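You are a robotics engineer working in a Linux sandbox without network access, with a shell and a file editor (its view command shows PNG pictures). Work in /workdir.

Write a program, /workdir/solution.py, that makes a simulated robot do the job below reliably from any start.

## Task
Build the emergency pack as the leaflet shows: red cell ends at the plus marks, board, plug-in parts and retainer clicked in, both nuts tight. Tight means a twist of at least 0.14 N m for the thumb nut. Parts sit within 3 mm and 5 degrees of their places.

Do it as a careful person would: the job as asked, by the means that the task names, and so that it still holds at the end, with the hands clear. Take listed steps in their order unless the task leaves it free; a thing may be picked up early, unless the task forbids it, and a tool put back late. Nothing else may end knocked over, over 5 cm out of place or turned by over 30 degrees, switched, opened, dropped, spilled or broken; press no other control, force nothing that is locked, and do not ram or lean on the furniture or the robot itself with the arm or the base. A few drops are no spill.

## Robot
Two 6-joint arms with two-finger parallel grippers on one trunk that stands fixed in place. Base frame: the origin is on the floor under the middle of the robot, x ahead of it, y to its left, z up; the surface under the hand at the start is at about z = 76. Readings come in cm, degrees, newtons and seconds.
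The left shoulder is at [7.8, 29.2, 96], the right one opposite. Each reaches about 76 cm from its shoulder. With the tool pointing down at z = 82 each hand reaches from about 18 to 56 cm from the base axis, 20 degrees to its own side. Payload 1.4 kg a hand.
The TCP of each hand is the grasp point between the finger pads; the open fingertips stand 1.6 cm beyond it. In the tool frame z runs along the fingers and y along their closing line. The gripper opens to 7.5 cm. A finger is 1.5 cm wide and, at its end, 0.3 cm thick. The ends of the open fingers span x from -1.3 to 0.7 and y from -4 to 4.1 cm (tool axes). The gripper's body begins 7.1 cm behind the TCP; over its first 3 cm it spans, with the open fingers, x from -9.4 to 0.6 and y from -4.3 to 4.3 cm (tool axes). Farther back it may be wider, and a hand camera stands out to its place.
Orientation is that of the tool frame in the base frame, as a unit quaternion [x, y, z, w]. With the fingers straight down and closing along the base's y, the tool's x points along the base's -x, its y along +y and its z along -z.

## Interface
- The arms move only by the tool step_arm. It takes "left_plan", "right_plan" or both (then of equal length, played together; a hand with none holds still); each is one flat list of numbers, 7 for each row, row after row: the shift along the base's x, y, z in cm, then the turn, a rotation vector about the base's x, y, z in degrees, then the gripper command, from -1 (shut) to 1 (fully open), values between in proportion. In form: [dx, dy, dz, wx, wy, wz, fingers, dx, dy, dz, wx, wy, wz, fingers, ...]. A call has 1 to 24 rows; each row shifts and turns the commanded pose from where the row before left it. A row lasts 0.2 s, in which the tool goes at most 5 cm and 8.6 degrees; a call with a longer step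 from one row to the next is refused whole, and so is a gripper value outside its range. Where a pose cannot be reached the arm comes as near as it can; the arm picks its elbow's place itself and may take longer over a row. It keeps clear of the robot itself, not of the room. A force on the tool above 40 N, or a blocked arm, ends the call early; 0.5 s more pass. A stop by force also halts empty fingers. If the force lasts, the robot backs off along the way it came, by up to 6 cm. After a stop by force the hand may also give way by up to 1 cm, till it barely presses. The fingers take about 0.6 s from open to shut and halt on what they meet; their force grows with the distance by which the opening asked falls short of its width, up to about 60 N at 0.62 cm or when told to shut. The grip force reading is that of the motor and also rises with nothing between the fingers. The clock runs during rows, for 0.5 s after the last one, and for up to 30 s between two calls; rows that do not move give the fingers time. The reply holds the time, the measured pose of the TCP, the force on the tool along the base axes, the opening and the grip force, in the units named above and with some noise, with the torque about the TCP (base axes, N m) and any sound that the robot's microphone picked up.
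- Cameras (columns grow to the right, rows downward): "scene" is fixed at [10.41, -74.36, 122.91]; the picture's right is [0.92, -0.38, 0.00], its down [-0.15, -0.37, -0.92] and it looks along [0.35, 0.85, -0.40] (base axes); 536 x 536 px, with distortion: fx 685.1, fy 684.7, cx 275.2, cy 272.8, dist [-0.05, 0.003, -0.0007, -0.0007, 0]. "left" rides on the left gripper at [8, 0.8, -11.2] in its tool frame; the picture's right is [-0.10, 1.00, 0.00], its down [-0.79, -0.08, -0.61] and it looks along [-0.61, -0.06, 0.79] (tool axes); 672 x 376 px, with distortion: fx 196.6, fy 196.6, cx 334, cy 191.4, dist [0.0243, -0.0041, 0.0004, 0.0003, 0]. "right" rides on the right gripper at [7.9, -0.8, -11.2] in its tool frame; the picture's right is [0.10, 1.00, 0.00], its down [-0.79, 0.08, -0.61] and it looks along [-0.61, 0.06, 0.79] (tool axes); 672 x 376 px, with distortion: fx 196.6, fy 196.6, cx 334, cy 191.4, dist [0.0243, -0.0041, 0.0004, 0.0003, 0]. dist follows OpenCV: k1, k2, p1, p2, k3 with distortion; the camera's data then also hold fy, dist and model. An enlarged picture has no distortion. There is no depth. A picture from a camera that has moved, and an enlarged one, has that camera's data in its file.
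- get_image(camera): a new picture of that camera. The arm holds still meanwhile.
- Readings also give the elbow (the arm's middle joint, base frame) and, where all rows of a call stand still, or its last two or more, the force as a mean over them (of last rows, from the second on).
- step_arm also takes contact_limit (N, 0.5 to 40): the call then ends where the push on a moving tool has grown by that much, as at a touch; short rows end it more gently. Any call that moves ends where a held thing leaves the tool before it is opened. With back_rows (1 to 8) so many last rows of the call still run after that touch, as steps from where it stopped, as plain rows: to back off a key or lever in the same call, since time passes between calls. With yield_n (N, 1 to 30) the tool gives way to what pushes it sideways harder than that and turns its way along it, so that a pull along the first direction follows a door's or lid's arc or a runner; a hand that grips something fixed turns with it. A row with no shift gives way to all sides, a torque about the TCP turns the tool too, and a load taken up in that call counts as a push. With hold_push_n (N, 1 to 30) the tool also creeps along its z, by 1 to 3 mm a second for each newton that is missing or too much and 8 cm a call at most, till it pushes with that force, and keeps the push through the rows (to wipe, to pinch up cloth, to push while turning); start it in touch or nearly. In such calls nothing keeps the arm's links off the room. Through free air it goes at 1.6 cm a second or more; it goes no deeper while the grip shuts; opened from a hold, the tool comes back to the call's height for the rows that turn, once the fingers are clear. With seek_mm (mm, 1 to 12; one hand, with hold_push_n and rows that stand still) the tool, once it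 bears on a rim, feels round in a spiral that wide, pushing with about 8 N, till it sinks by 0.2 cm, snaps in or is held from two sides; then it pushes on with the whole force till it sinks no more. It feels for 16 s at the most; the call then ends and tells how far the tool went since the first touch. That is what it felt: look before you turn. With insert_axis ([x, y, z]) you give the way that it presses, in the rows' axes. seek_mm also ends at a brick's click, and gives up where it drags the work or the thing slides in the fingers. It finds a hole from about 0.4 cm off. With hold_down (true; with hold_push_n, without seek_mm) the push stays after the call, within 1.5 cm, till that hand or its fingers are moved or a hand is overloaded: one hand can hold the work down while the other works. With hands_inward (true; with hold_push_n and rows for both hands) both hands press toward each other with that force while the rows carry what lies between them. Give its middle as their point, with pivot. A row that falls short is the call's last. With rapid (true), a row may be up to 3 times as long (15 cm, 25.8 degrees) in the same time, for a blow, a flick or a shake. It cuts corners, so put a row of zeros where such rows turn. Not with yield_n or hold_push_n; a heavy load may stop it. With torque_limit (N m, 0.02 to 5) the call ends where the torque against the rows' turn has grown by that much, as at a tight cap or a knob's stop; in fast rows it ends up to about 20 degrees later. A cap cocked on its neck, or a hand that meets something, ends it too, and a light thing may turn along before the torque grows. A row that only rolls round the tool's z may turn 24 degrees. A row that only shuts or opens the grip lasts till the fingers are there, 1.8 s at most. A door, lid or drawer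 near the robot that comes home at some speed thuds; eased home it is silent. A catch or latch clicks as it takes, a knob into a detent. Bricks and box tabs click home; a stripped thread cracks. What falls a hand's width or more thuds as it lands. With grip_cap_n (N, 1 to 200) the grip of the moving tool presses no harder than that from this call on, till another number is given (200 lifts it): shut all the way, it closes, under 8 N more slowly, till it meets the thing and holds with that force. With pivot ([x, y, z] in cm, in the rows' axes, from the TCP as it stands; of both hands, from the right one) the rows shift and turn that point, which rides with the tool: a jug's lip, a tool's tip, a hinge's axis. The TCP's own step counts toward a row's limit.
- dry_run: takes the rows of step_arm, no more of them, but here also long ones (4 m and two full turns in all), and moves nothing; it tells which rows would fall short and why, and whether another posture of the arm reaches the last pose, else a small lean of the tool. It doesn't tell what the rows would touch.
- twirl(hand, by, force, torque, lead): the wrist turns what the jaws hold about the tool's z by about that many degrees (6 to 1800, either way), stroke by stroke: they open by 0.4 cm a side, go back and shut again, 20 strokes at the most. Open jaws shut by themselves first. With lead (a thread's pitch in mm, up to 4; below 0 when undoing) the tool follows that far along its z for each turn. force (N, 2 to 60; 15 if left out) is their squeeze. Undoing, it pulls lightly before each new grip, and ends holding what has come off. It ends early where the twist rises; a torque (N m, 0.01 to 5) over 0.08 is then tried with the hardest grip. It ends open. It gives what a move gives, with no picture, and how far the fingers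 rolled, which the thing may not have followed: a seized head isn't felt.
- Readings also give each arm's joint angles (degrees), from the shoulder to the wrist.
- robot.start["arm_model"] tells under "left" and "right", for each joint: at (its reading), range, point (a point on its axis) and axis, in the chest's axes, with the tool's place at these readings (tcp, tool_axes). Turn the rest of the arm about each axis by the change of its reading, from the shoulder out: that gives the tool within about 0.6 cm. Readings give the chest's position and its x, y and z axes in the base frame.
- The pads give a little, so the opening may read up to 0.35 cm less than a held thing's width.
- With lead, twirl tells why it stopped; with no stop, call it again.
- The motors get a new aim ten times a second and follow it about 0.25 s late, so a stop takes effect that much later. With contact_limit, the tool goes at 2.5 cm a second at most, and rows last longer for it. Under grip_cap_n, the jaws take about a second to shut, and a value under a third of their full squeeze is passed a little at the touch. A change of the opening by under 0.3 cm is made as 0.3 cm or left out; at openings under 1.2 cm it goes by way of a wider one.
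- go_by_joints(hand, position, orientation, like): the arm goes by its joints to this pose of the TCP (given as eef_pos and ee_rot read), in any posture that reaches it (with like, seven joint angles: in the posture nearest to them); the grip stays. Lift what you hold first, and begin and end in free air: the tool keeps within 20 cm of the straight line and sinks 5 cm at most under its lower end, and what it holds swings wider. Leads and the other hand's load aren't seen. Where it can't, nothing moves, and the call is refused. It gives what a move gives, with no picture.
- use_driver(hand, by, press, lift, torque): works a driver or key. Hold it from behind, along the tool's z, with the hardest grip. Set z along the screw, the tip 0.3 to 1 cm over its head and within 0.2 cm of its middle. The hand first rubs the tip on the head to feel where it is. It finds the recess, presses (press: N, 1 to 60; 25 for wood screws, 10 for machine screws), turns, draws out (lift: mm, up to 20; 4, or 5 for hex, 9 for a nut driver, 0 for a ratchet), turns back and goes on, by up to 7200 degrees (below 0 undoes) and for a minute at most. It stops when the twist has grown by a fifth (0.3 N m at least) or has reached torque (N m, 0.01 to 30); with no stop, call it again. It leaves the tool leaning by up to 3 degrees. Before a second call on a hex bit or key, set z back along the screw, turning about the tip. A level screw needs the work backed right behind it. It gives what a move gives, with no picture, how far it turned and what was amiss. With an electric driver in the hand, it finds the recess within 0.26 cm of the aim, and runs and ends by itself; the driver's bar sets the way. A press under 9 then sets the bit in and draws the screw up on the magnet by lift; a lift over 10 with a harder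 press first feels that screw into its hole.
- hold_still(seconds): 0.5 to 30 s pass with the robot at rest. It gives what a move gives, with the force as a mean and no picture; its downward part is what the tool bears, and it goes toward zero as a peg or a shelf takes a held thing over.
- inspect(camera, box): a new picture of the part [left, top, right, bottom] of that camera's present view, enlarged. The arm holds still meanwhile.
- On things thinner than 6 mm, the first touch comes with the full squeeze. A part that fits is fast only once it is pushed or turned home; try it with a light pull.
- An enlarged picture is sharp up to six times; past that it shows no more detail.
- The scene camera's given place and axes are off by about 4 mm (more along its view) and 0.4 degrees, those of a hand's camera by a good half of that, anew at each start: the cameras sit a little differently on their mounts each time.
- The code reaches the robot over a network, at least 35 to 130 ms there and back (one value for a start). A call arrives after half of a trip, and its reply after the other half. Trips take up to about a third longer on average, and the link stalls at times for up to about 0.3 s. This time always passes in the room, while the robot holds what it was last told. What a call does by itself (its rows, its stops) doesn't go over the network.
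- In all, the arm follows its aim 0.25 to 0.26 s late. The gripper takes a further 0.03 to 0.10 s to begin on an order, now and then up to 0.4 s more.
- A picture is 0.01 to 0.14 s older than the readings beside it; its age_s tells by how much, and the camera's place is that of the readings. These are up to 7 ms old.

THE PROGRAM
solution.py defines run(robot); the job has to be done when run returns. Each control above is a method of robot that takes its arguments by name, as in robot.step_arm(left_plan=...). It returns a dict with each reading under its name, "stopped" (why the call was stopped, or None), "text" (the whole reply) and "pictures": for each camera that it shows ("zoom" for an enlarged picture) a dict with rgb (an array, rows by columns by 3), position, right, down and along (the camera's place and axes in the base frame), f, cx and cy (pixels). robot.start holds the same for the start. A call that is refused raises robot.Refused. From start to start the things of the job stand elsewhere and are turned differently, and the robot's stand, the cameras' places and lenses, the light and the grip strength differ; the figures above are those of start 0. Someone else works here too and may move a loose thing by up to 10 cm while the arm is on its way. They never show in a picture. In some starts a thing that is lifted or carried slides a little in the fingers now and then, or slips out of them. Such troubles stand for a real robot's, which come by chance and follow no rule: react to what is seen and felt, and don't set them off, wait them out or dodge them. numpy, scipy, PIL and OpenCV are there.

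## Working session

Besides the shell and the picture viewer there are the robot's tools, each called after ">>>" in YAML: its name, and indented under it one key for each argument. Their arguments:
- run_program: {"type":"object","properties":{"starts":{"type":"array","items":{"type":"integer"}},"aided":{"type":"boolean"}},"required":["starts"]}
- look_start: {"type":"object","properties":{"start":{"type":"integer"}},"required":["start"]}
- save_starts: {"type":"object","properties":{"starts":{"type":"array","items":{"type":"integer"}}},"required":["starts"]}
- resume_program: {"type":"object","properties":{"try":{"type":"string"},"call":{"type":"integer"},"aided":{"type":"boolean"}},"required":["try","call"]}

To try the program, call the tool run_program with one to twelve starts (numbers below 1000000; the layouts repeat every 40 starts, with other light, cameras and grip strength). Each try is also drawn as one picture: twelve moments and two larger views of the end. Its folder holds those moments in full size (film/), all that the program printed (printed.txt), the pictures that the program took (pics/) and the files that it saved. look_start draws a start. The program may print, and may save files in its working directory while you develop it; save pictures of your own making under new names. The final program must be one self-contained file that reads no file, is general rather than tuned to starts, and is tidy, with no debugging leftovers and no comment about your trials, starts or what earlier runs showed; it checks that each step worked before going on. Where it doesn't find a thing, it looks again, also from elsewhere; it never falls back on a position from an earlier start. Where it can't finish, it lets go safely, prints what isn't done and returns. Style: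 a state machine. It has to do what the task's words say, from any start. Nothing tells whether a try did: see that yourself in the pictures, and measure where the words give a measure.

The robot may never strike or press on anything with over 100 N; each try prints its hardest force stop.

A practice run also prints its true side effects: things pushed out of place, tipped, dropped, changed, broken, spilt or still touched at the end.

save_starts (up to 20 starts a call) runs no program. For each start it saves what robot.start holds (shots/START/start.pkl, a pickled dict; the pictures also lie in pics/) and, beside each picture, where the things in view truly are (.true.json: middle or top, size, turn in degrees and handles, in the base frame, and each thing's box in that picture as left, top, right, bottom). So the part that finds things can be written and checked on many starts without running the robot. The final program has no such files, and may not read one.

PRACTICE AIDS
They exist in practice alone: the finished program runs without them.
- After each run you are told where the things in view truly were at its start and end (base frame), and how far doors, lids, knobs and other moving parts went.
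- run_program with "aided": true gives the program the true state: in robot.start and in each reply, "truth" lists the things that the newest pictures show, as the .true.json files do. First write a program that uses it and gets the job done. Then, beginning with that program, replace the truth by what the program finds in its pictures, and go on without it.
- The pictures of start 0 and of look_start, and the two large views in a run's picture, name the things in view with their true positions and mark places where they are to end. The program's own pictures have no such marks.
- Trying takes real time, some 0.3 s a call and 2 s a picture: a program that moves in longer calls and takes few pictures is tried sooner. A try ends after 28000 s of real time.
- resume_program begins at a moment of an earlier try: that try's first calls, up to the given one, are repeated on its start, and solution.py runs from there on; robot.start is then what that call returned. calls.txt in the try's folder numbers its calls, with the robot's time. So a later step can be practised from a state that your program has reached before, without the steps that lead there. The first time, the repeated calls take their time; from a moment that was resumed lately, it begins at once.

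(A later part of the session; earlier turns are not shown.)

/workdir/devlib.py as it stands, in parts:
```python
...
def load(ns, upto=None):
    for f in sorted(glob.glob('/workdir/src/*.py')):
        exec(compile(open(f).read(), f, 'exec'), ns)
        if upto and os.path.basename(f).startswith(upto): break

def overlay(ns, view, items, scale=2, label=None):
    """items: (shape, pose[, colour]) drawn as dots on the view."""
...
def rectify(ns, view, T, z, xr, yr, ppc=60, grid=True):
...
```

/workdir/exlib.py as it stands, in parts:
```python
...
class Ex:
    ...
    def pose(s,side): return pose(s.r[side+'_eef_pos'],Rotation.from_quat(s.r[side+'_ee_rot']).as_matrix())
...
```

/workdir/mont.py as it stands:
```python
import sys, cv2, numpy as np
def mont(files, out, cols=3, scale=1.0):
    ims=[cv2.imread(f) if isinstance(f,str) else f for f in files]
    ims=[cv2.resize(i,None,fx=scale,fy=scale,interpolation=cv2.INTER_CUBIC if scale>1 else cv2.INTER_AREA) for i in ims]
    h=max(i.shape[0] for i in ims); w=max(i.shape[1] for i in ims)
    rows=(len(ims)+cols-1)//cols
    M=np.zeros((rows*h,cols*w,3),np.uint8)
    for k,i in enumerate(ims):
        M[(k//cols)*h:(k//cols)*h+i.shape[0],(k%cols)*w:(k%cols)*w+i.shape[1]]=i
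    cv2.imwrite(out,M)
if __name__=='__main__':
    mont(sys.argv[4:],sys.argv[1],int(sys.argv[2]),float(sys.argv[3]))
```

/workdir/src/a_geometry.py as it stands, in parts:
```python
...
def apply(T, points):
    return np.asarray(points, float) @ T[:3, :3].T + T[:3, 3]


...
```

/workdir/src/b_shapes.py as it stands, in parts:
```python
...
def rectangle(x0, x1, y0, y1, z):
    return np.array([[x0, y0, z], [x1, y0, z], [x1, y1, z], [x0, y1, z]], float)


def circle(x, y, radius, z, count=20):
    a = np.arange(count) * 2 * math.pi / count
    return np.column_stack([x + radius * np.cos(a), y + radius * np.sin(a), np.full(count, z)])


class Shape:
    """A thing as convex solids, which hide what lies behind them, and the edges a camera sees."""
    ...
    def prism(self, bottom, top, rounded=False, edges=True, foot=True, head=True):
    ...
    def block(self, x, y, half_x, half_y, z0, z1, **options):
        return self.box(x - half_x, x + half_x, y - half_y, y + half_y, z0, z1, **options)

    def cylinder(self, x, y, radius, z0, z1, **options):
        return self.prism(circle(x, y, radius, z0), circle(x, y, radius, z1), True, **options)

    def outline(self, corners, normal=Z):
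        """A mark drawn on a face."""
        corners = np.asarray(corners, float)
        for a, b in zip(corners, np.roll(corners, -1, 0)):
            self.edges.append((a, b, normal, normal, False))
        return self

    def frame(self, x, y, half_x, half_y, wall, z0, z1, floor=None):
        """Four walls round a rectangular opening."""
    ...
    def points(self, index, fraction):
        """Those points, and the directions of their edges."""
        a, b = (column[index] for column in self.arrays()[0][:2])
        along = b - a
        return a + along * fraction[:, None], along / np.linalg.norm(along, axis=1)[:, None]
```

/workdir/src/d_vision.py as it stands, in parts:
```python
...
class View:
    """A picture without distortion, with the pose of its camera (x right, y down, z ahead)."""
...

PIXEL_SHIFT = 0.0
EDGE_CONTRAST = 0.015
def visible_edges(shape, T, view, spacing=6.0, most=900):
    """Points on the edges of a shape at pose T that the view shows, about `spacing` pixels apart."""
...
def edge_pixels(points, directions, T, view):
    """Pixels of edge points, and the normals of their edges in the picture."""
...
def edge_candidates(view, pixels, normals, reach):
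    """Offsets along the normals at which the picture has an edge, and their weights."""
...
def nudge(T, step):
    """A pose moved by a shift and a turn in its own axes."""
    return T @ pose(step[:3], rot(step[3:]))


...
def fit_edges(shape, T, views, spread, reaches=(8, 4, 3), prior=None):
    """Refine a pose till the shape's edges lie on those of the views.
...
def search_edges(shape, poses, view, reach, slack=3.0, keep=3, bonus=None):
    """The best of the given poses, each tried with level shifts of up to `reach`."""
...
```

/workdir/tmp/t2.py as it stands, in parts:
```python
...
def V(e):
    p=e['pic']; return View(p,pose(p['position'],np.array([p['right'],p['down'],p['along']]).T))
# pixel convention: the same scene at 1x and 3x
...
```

View /workdir/tmp/g.png

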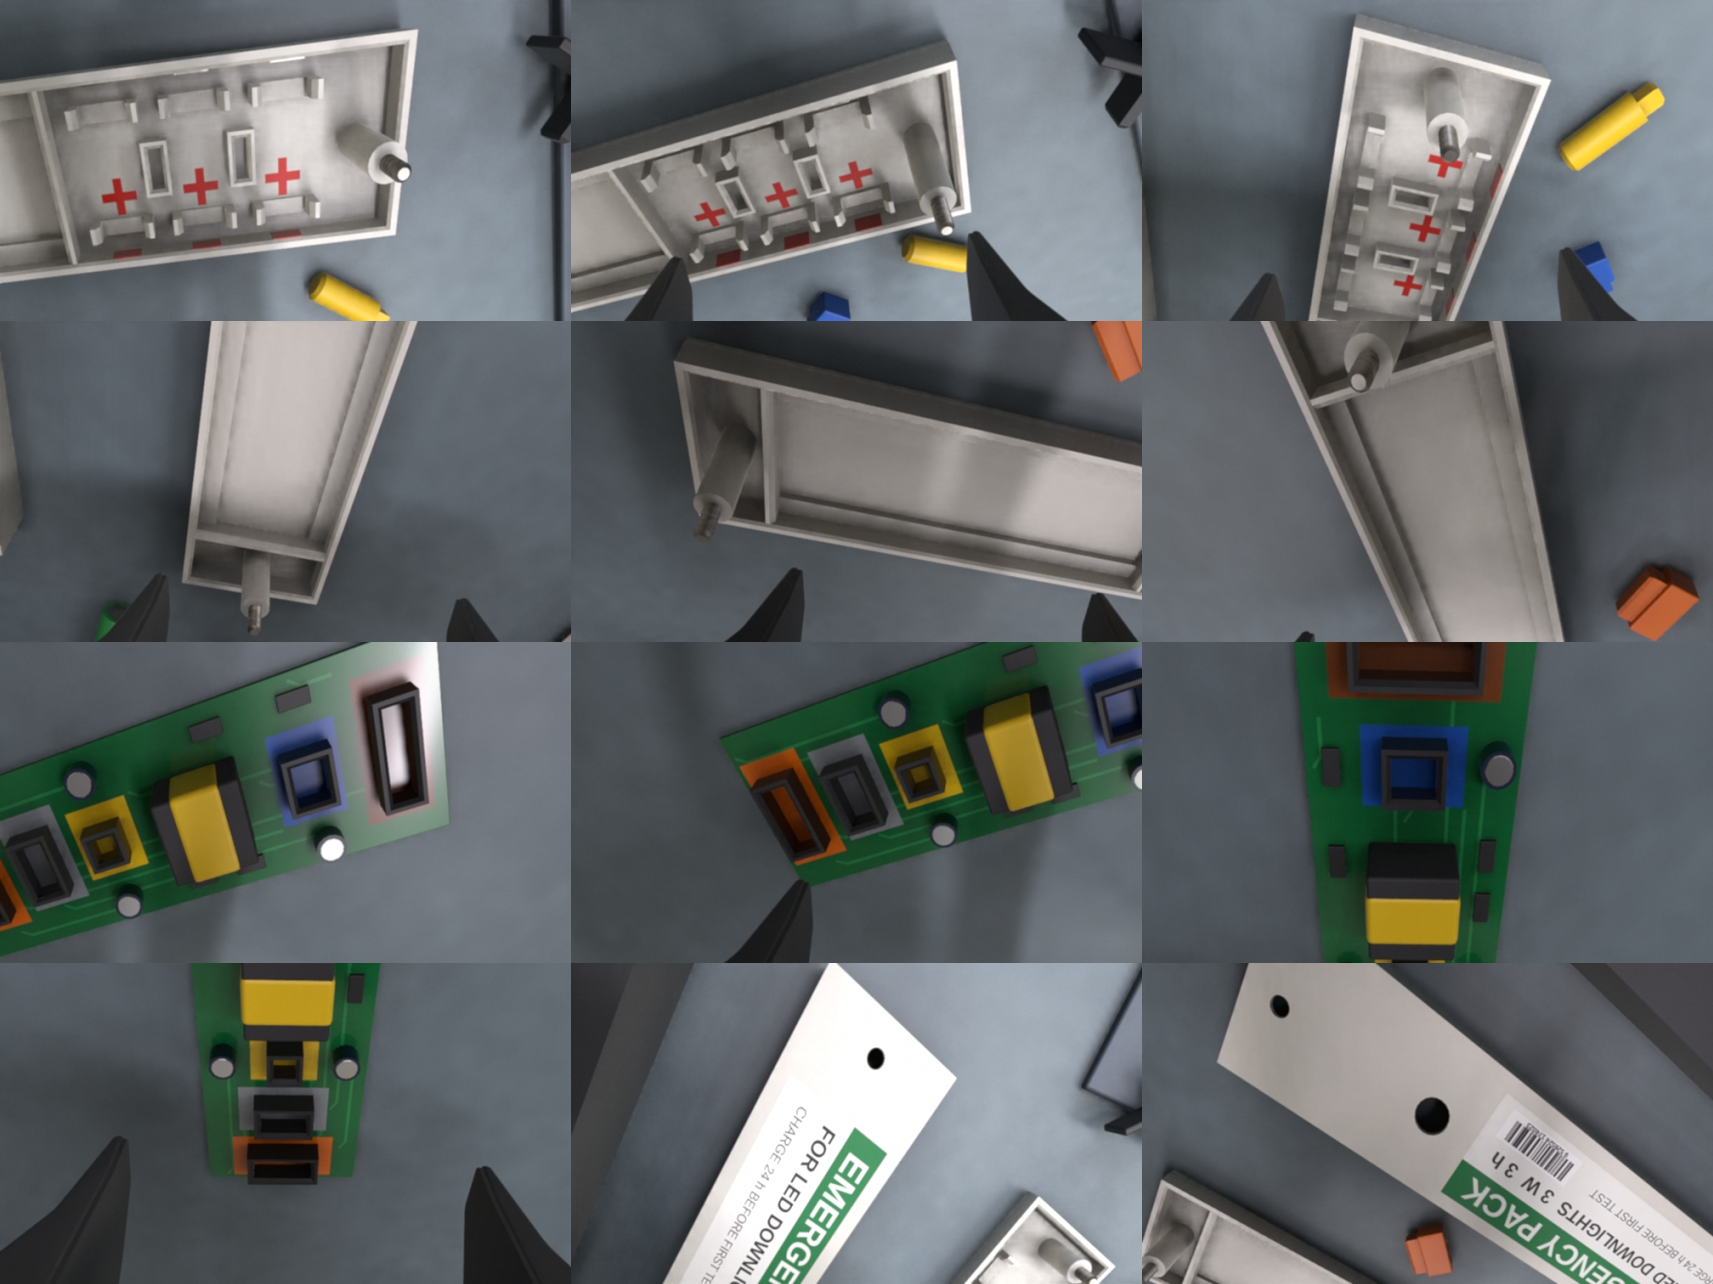

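View /workdir/tmp/h.png

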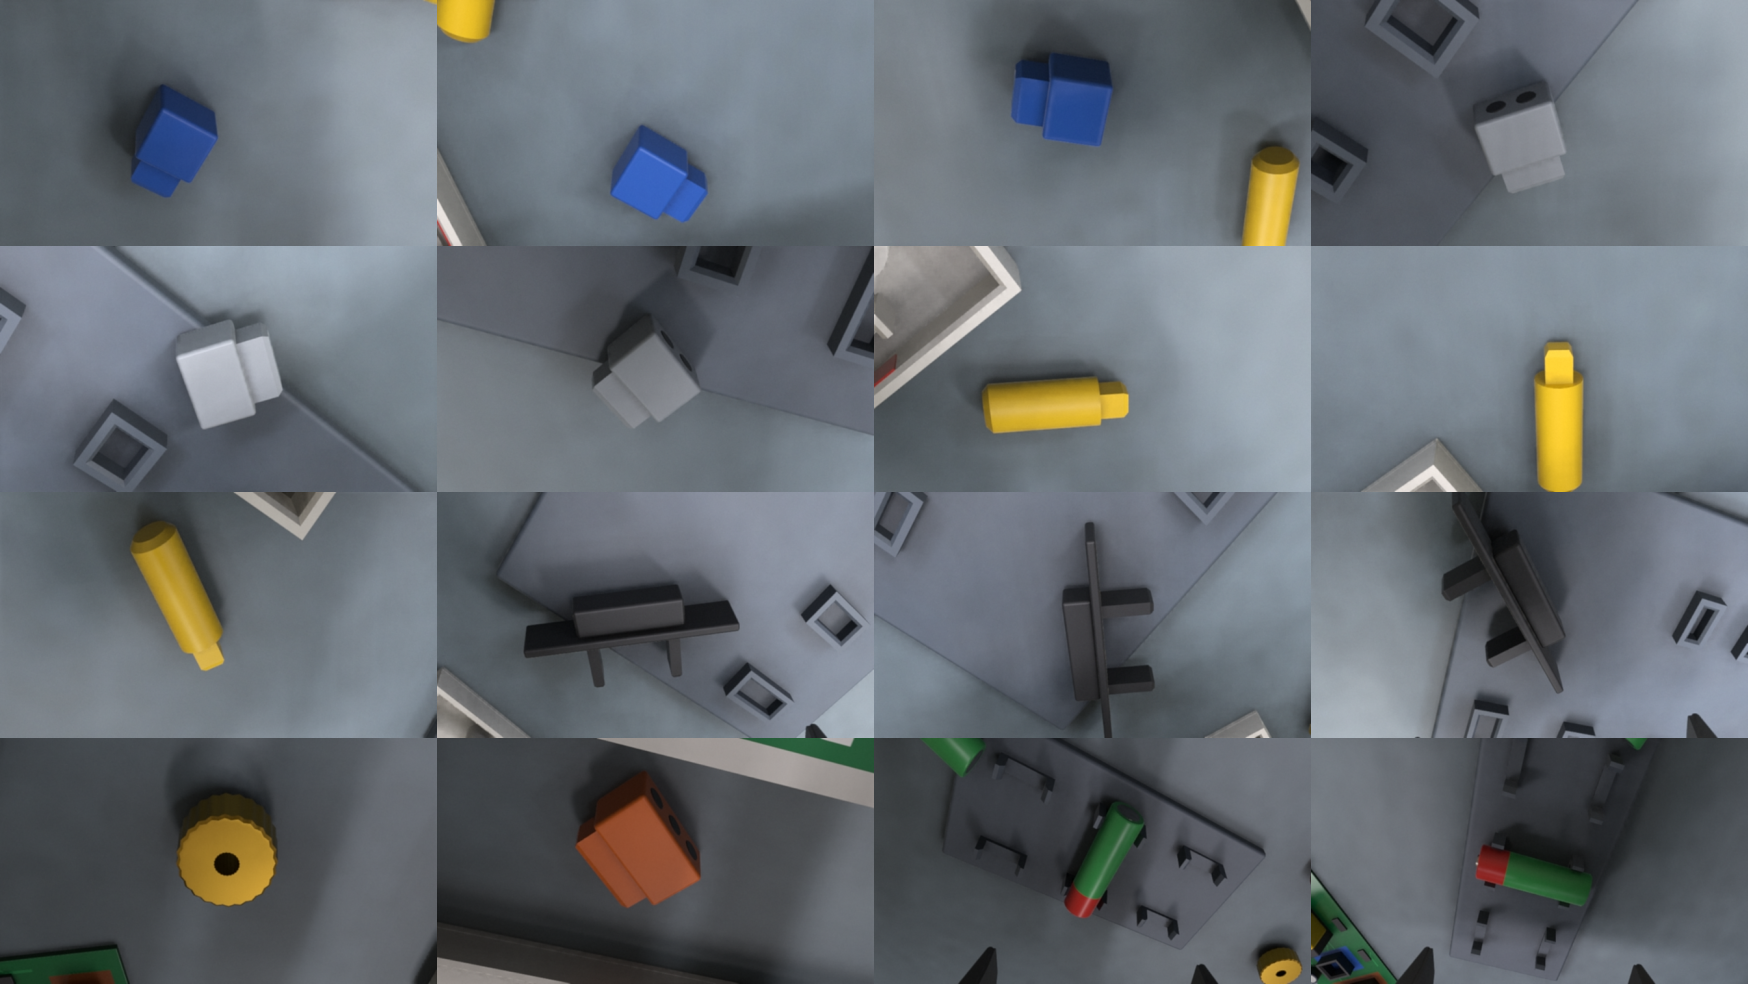

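```bash
cd /workdir; sed -i 's/^PIXEL_SHIFT = 0.0/PIXEL_SHIFT = -0.5/' src/d_vision.py; cat > metro.py <<'EOF'
"""Dimension fitting (development)."""
import sys; sys.path.insert(0,'/workdir')
import devlib, pickle; devlib.load(globals())
from mont import mont
np.set_printoptions(precision=2,suppress=True,linewidth=200)
def V(e):
    p=e['pic'] if 'pic' in e else e
    return View(p,pose(p['position'],np.array([p['right'],p['down'],p['along']]).T))
def ov(v,items,scale=1,label=None): return devlib.overlay(globals(),v,items,scale,label)
def rect(*a,**k): return devlib.rectify(globals(),*a,**k)
def bundle(build,P,free,stations,reaches=(6,4,3,3,2,2),sigma=0.3,verbose=True):
    """stations: list of [views, T]"""
    P=dict(P); P0=dict(P); n=len(free)
    for reach in reaches:
        sh=build(P); alt=[]
        for k in free: Q=dict(P); Q[k]+=1e-3; alt.append(build(Q))
        rows=[]
        for si,(views,T) in enumerate(stations):
            for v in views:
                idx,fr=visible_edges(sh,T,v,3.0,2500)
                if len(idx)<5: continue
                p,d=sh.points(idx,fr); px,nm=edge_pixels(p,d,T,v); off,w=edge_candidates(v,px,nm,reach)
                M=inv(v.camera)@T; seen=apply(M,p)
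                pull=np.column_stack([nm,-(nm*seen[:,:2]).sum(1)/seen[:,2]]); pull=(pull*v.f/seen[:,2:])@M[:3,:3]
                J=np.zeros((len(p),n+6*len(stations))); J[:,n+6*si:n+6*si+6]=np.hstack([pull,np.radians(np.cross(p,pull))])
                for j,a in enumerate(alt): J[:,j]=((a.points(idx,fr)[0]-p)/1e-3*pull).sum(1)
                rows.append((J,off,w))
        J=np.vstack([r[0] for r in rows]); off=np.vstack([r[1] for r in rows]); w=np.vstack([r[2] for r in rows]); x=np.zeros(J.shape[1])
        for width in (0.6*reach,0.45*reach,0.33*reach,0.33*reach):
            width=max(width,0.7); err=off-(J@x)[:,None]; merit=w/(1+(err/width)**2)**2; b=np.arange(len(J)),merit.argmax(1); W=merit[b]*0.2
            pr=np.diag([1/sigma**2]*n+[1,1,1,.1,.1,.1]*len(stations)); g0=np.zeros(J.shape[1]); g0[:n]=[(P0[k]-P[k])/sigma**2 for k in free]
            H=J.T@(J*W[:,None])+pr; x=np.linalg.solve(H,J.T@(W*off[b])+g0)
        for j,k in enumerate(free): P[k]+=x[j]
        for si,s in enumerate(stations): s[1]=nudge(s[1],x[n+6*si:n+6*si+6])
    sd=np.sqrt(np.diag(np.linalg.inv(H)))
    if verbose: print(' '.join(f'{k}={P[k]:.3f}' +(f'(±{sd[j]:.2f})' if sd[j]>0.01 else '') for j,k in enumerate(free)),'| support',round(float((w[b]*np.exp(-0.5*(err[b]/1.5)**2)).mean()),2))
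    return P
L16=pickle.load(open('/workdir/runs/005_start16/log.pkl','rb')); L0=pickle.load(open('/workdir/runs/004_start0/log.pkl','rb'))
EOF
cat > tmp/t3.py <<'EOF'
from metro import *
case=Shape().frame(0,0,13.75,2.65,0.25,0,1.4,0.2)
for x in (-12.5,12.5): case.cylinder(x,0,0.5,0.2,3.8).cylinder(x,0,0.2,3.8,5.0)
T0=pose([35,-3,76],rz(-90)); ims=[]
for i in (0,):
    vs=[V(L16[i+k]) for k in range(3)]; c=search_edges(case,[T0@pose(rotation=rz(a)) for a in range(-6,7)],vs[0],3,3)
    f=fit_edges(case,c[0][1],vs[:1],[2,2,2,6,6,6],(8,6,4,3)); f=fit_edges(case,f.pose,vs,[2,2,2,6,6,6],(8,6,4,3)); print(f.support,*gap(T0,f.pose),inv(f.pose)@vs[0].camera[:,3])
    ims.append(rect(vs[1],f.pose,0.2,(-14.2,-1.5),(-3.2,3.2),70)); ims.append(rect(vs[1],f.pose,1.2,(-14.2,-1.5),(-3.2,3.2),70))
board=Shape().box(-7,7,-2.5,2.5,0,0.16).block(-0.6,0,1.1,1.1,0.16,2.1)
T0=pose([43,-30.8,76],rz(-68))
vs=[V(L16[47+k]) for k in range(2)]; c=search_edges(board,[T0@pose(rotation=rz(a)) for a in range(-6,7)],vs[0],3,8)
f=fit_edges(board,c[0][1],vs,[2,2,2,6,6,6],(20,12,8,4,3)); print(f.support,*gap(T0,f.pose),inv(f.pose)@vs[0].camera[:,3])
ims.append(rect(vs[0],f.pose,0.16,(-7.4,5),(-3.2,3.2),70)); ims.append(rect(vs[1],f.pose,0.16,(-5,7.4),(-3.2,3.2),70))
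mont(ims,'tmp/a.png',2)
EOF
PYTHONPATH=. python3 tmp/t3.py
```

```text
Traceback (most recent call last):
  File "/workdir/tmp/t3.py", line 1, in <module>
    from metro import *
  File "/workdir/metro.py", line 3, in <module>
    import devlib, pickle; devlib.load(globals())
                           ~~~~~~~~~~~^^^^^^^^^^^
  File "/workdir/devlib.py", line 5, in load
    exec(compile(open(f).read(), f, 'exec'), ns)
    ~~~~^^^^^^^^^^^^^^^^^^^^^^^^^^^^^^^^^^^^^^^^
  File "/workdir/src/a_geometry.py", line 3, in <module>
    import cv2
ModuleNotFoundError: No module named 'cv2'
```

View /workdir/tmp/a.png

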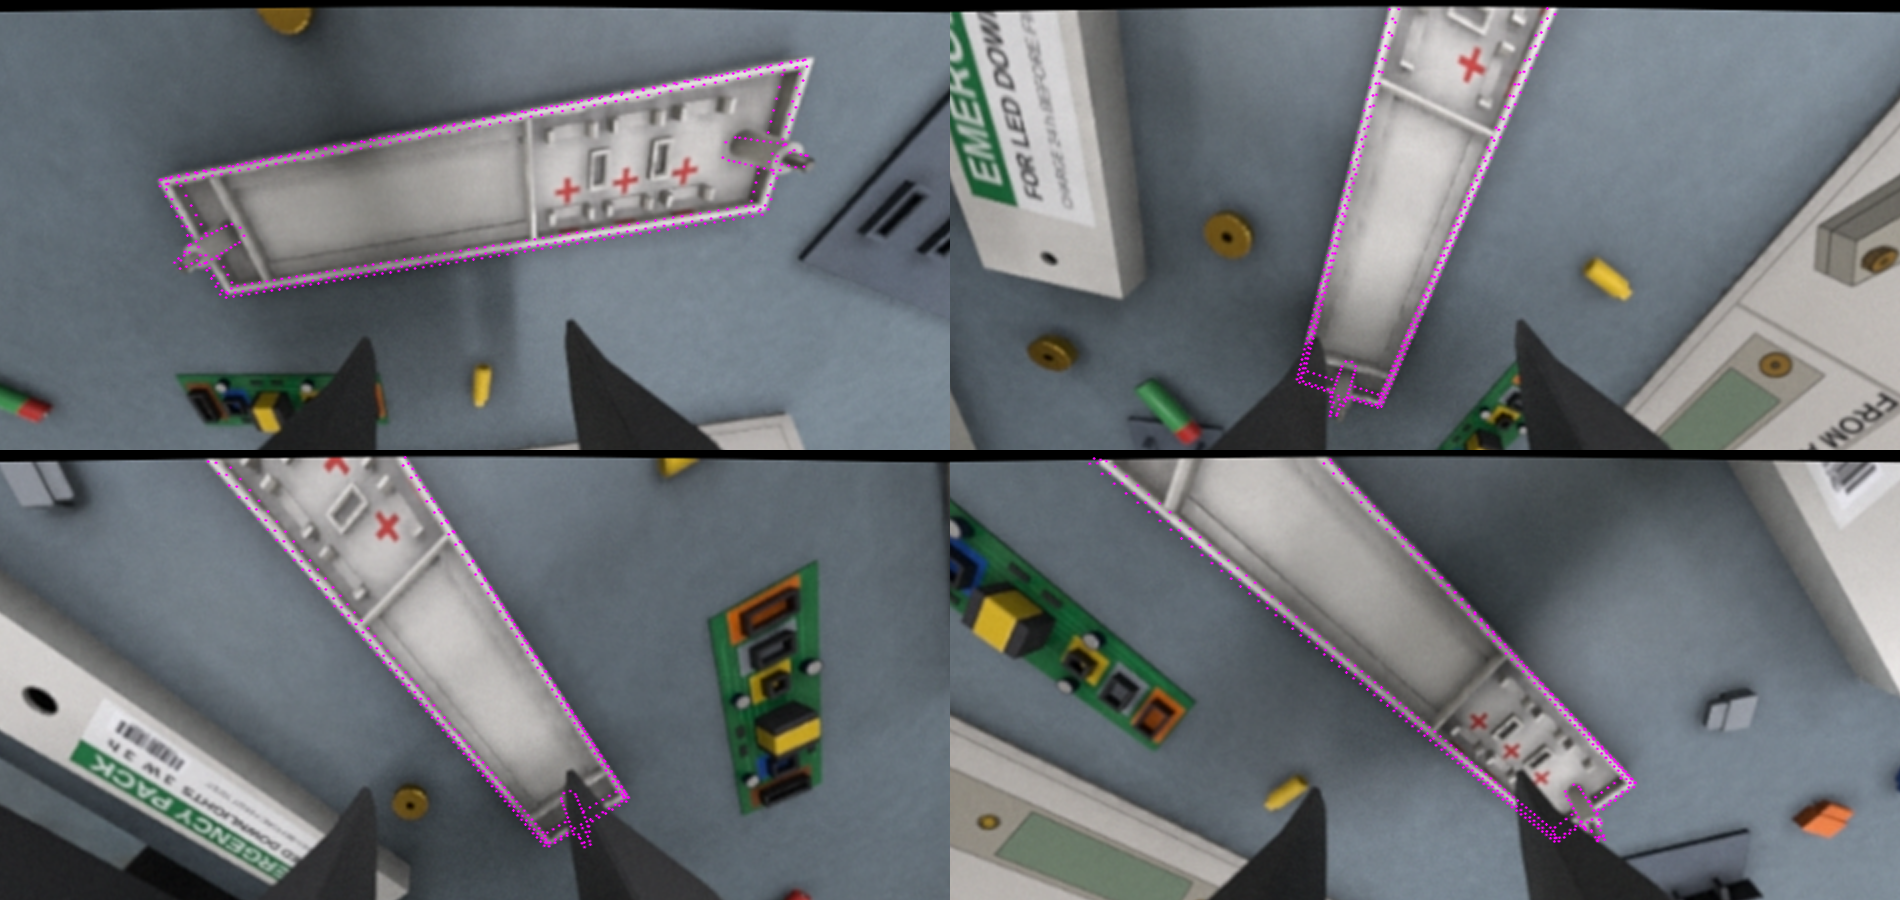

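```bash
cd /workdir; cat > py <<'EOF'
#!/bin/bash
rm -f /workdir/tmp/*.png; cd /workdir; PYTHONPATH=/workdir:$PYTHONPATH python3 "$@"
EOF
chmod +x py; ./py tmp/t3.py
```

```text
0.6821694105384263 [-0.02 -1.15  0.5 ] [-3.16 -2.13  0.51] [-6.4  -3.65 20.7   1.  ]
0.7658845367049821 [-0.38  0.44  0.36] [-1.35  1.42  1.14] [-1.23 -6.59 18.41  1.  ]
```

View /workdir/tmp/a.png

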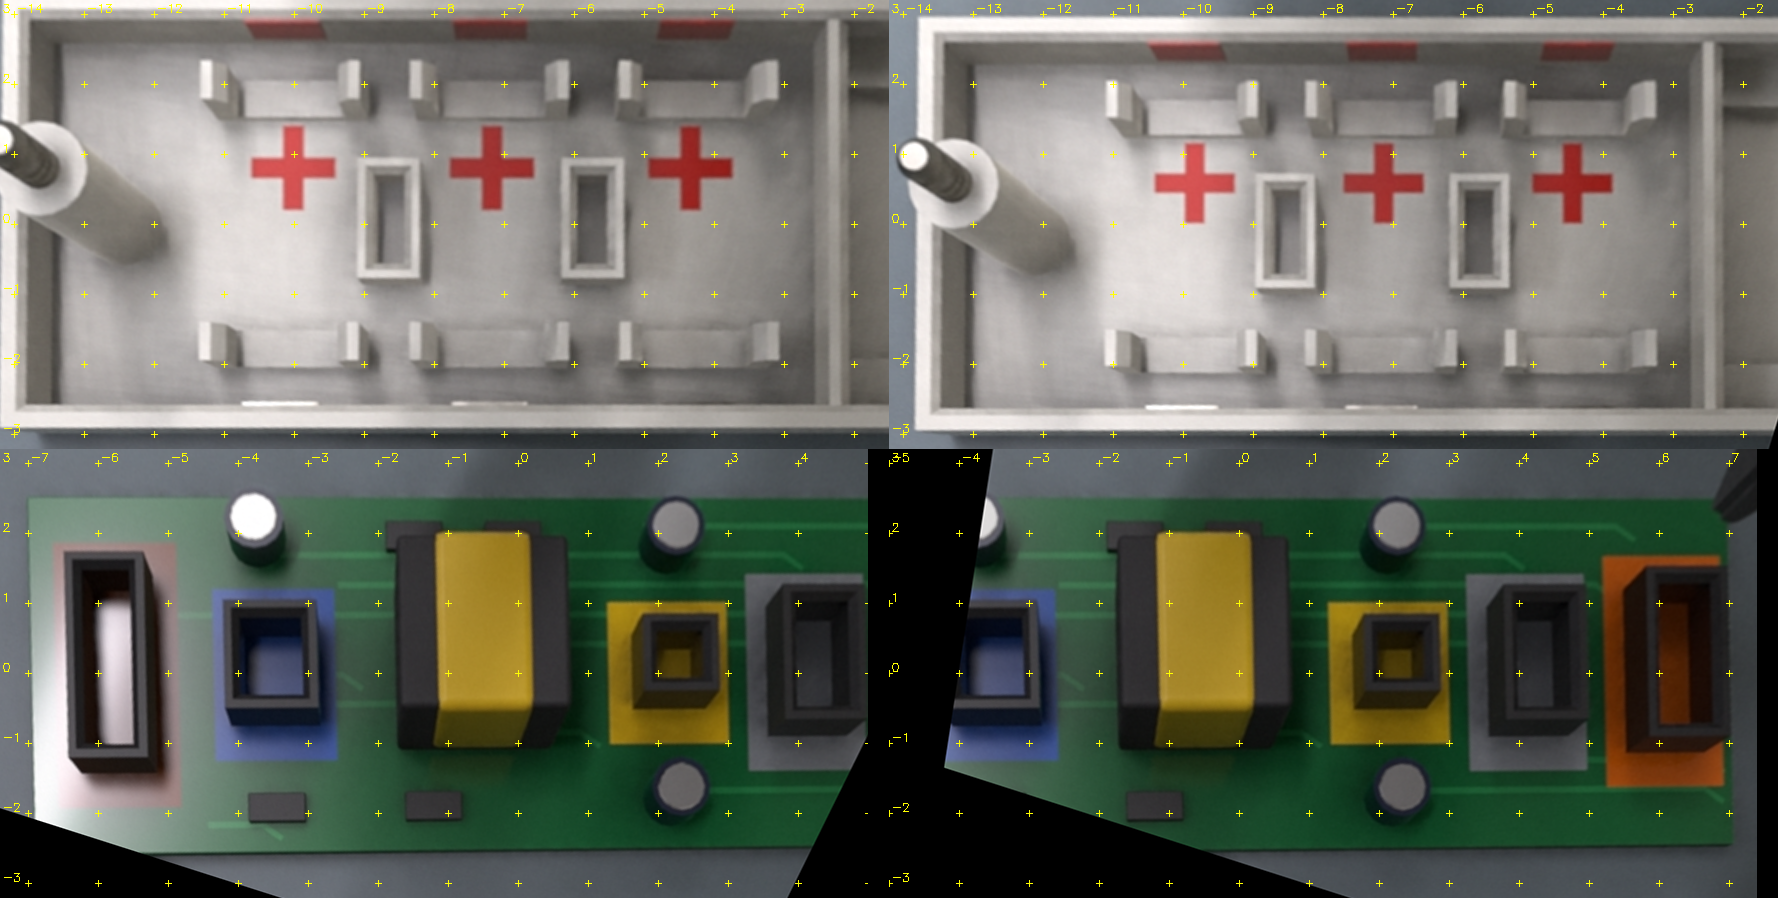

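```bash
cd /workdir; cat > tmp/t4.py <<'EOF'
from metro import *
def bcase(P):
    g=type('P',(),P); s=Shape().frame(0,0,14-g.wall,2.9-g.wall,g.wall,0,g.h,g.fl).box(-14,14,-2.9,2.9,0,g.fl,edges=False)
    for x in (-g.px,g.px): s.cylinder(x,0,g.pr,g.fl,g.ph).cylinder(x,0,g.sr,g.ph,g.sh-0.1,head=False).prism(circle(x,0,g.sr,g.sh-.1),circle(x,0,g.sr2,g.sh),True,foot=False)
    iw=2.9-g.wall
    s.box(g.w1-g.wt,g.w1,-iw,iw,g.fl,g.wh).box(g.w2,g.w2+g.wt,-iw,iw,g.fl,g.wh)
    for k in (-1,1): s.box(g.w1,g.w2,*sorted((k*g.r0,k*g.r1)),g.fl,g.rh)
    for i in (-1,0,1):
        x=g.cx+i*g.cp; a,b=g.pa,g.pb
        s.outline([[x+u,g.py+v,g.fl] for u,v in ((b,b),(a,b),(a,-b),(b,-b),(b,-a),(-b,-a),(-b,-b),(-a,-b),(-a,b),(-b,b),(-b,a),(b,a))])
        for y in (-g.cy,g.cy):
            s.block(x,y,g.ci,g.cw,g.fl,g.cs)
            for k in (-1,1):
                s.prism(rectangle(x+k*g.ci,x+k*g.co,y-g.cw,y+g.cw,g.fl),rectangle(x+k*g.ci,x+k*g.co,y-g.cw,y+g.cw,g.ch1))
                s.prism(rectangle(x+k*g.ci,x+k*g.co,y-g.cw,y+g.cw,g.ch1),rectangle(x+k*g.ct,x+k*g.co,y-g.cw,y+g.cw,g.ch),foot=False)
    for k in (-.5,.5): s.frame(g.cx+k*g.cp,0,g.sx,g.sy,g.sw,g.fl,g.sz)
    return s
P=dict(wall=.25,h=1.4,fl=.2,px=12.4,pr=.5,ph=3.8,sr=.25,sr2=.17,sh=5,w1=-2.35,w2=11.7,wt=.2,wh=1.3,r0=1.8,r1=2.5,rh=.5,cx=-7.2,cp=2.8,pa=.6,pb=.15,py=.8,cy=1.8,cw=.25,ci=.75,co=1.05,ct=.9,cs=.4,ch1=1.3,ch=1.6,sx=.3,sy=.7,sw=.14,sz=.8)
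case=bcase(P); S=[]
def init(vs,T0):
    c=search_edges(case,[T0@pose(rotation=rz(a)) for a in range(-6,7)],vs[0],3,3)
    f=fit_edges(case,c[0][1],vs[:1],[2,2,2,6,6,6],(8,6,4,3)); f=fit_edges(case,f.pose,vs,[2,2,2,6,6,6],(8,6,4,3)); S.append([vs,f.pose])
for i in (0,3,6,9,33,36,39,42): init([V(L16[i+k]) for k in range(3)],pose([35,-3,76],rz(-90)))
for i in (0,2,4,6): init([V(L0[i+k]) for k in range(2)],pose([39.2,5.8,76],rz(-90)))
for it in range(2): P=bundle(bcase,P,list(P),S,(8,6,4,3) if it==0 else (4,3,2,2))
pickle.dump((P,[s[1] for s in S]),open('tmp/case.pkl','wb'))
case=bcase(P)
for s in S: print(round(fit_edges(case,s[1],s[0],[2,2,2,6,6,6],(3,)).support,2),end=' ')
mont([ov(S[i][0][j],[(case,S[i][1])],1.4) for i,j in ((1,1),(2,1),(5,1),(7,1))],'tmp/a.png',2)
def bboard(P):
    g=type('P',(),P); s=Shape().box(-7,7,-2.5,2.5,0,g.t).block(g.tx,0,g.ta,g.tb,g.t,g.th).block(g.tx,0,g.tc,g.tb+.02,g.t,g.th+.02)
    for i in range(5):
        x,a,b=P[f'x{i}'],P[f'a{i}'],P[f'b{i}']; s.frame(x,0,a,b,g.sw,g.t,g.sz); s.outline(rectangle(x-g.pa,x+g.pa,-b-g.pb,b+g.pb,g.t))
    for x,y in ((g.c0,g.cy),(g.c1,g.cy),(g.c1,-g.cy)): s.cylinder(x,y,g.cr,g.t,g.chh)
    return s
B=dict(t=.16,tx=-.5,ta=1.1,tb=1.1,tc=.62,th=2.1,sw=.12,sz=.95,pa=.87,pb=.52,c0=-3.65,c1=2.15,cy=1.85,cr=.4,chh=1.0,x0=-5.7,x1=-3.45,x2=2.15,x3=4.1,x4=6.05,a0=.42,a1=.53,a2=.44,a3=.48,a4=.48,b0=1.3,b1=.65,b2=.44,b3=.85,b4=1.1)
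board=bboard(B); S=[]; T0=pose([43,-30.8,76],rz(-68))
for i in (47,49,51,53):
    vs=[V(L16[i+k]) for k in range(2)]; c=search_edges(board,[T0@pose(rotation=rz(a)) for a in range(-6,7)],vs[0],3,8)
    f=fit_edges(board,c[0][1],vs,[2,2,2,6,6,6],(20,12,8,4,3)); S.append([vs,f.pose])
for it in range(2): B=bundle(bboard,B,list(B),S,(8,6,4,3) if it==0 else (4,3,2,2))
board=bboard(B)
mont([ov(S[i][0][j],[(board,S[i][1])],1.4) for i,j in ((0,1),(1,0),(2,0),(3,1))],'tmp/b.png',2)
EOF
./py tmp/t4.py
```

```text
wall=0.279 h=1.345 fl=0.207 px=12.517 pr=0.467 ph=3.704(±0.02) sr=0.188 sr2=0.157(±0.02) sh=5.060(±0.04) w1=-2.562 w2=11.757 wt=0.198 wh=1.168(±0.01) r0=1.844 r1=2.575 rh=0.261 cx=-7.368 cp=2.823 pa=0.594 pb=0.141 py=0.816 cy=1.761 cw=0.259 ci=0.763 co=1.065 ct=0.918 cs=0.373(±0.01) ch1=1.217(±0.01) ch=1.352(±0.01) sx=0.304 sy=0.702 sw=0.126 sz=0.827 | support 0.53
wall=0.320 h=1.302 fl=0.219 px=12.518 pr=0.466 ph=3.668(±0.03) sr=0.171 sr2=0.146(±0.02) sh=4.958(±0.06) w1=-2.653 w2=11.753 wt=0.166 wh=1.155(±0.01) r0=1.855 r1=2.564 rh=0.226 cx=-7.394 cp=2.803 pa=0.589 pb=0.138 py=0.815 cy=1.746 cw=0.256 ci=0.756 co=1.061 ct=0.907 cs=0.396 ch1=1.223(±0.01) ch=1.304(±0.01) sx=0.302 sy=0.699 sw=0.128 sz=0.804 | support 0.54
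0.69 0.67 0.69 0.52 0.72 0.55 0.63 0.48 0.38 0.36 0.42 0.31 t=0.196 tx=-0.774 ta=1.080 tb=1.086 tc=0.602 th=2.120 sw=0.110 sz=1.003 pa=0.863 pb=0.596 c0=-3.778 c1=2.019 cy=1.807 cr=0.385 chh=0.939(±0.01) x0=-5.806 x1=-3.590 x2=2.022 x3=4.024 x4=6.018 a0=0.414 a1=0.518 a2=0.418 a3=0.469 a4=0.460 b0=1.270 b1=0.619 b2=0.417 b3=0.818 b4=1.067 | support 0.77
t=0.197 tx=-0.803 ta=1.089 tb=1.085 tc=0.603 th=2.082 sw=0.108 sz=0.998 pa=0.862 pb=0.595 c0=-3.787 c1=2.004 cy=1.806 cr=0.397 chh=0.878(±0.01) x0=-5.808 x1=-3.605 x2=2.004 x3=4.007 x4=6.012 a0=0.421 a1=0.519 a2=0.419 a3=0.470 a4=0.470 b0=1.270 b1=0.620 b2=0.419 b3=0.820 b4=1.069 | support 0.79
```

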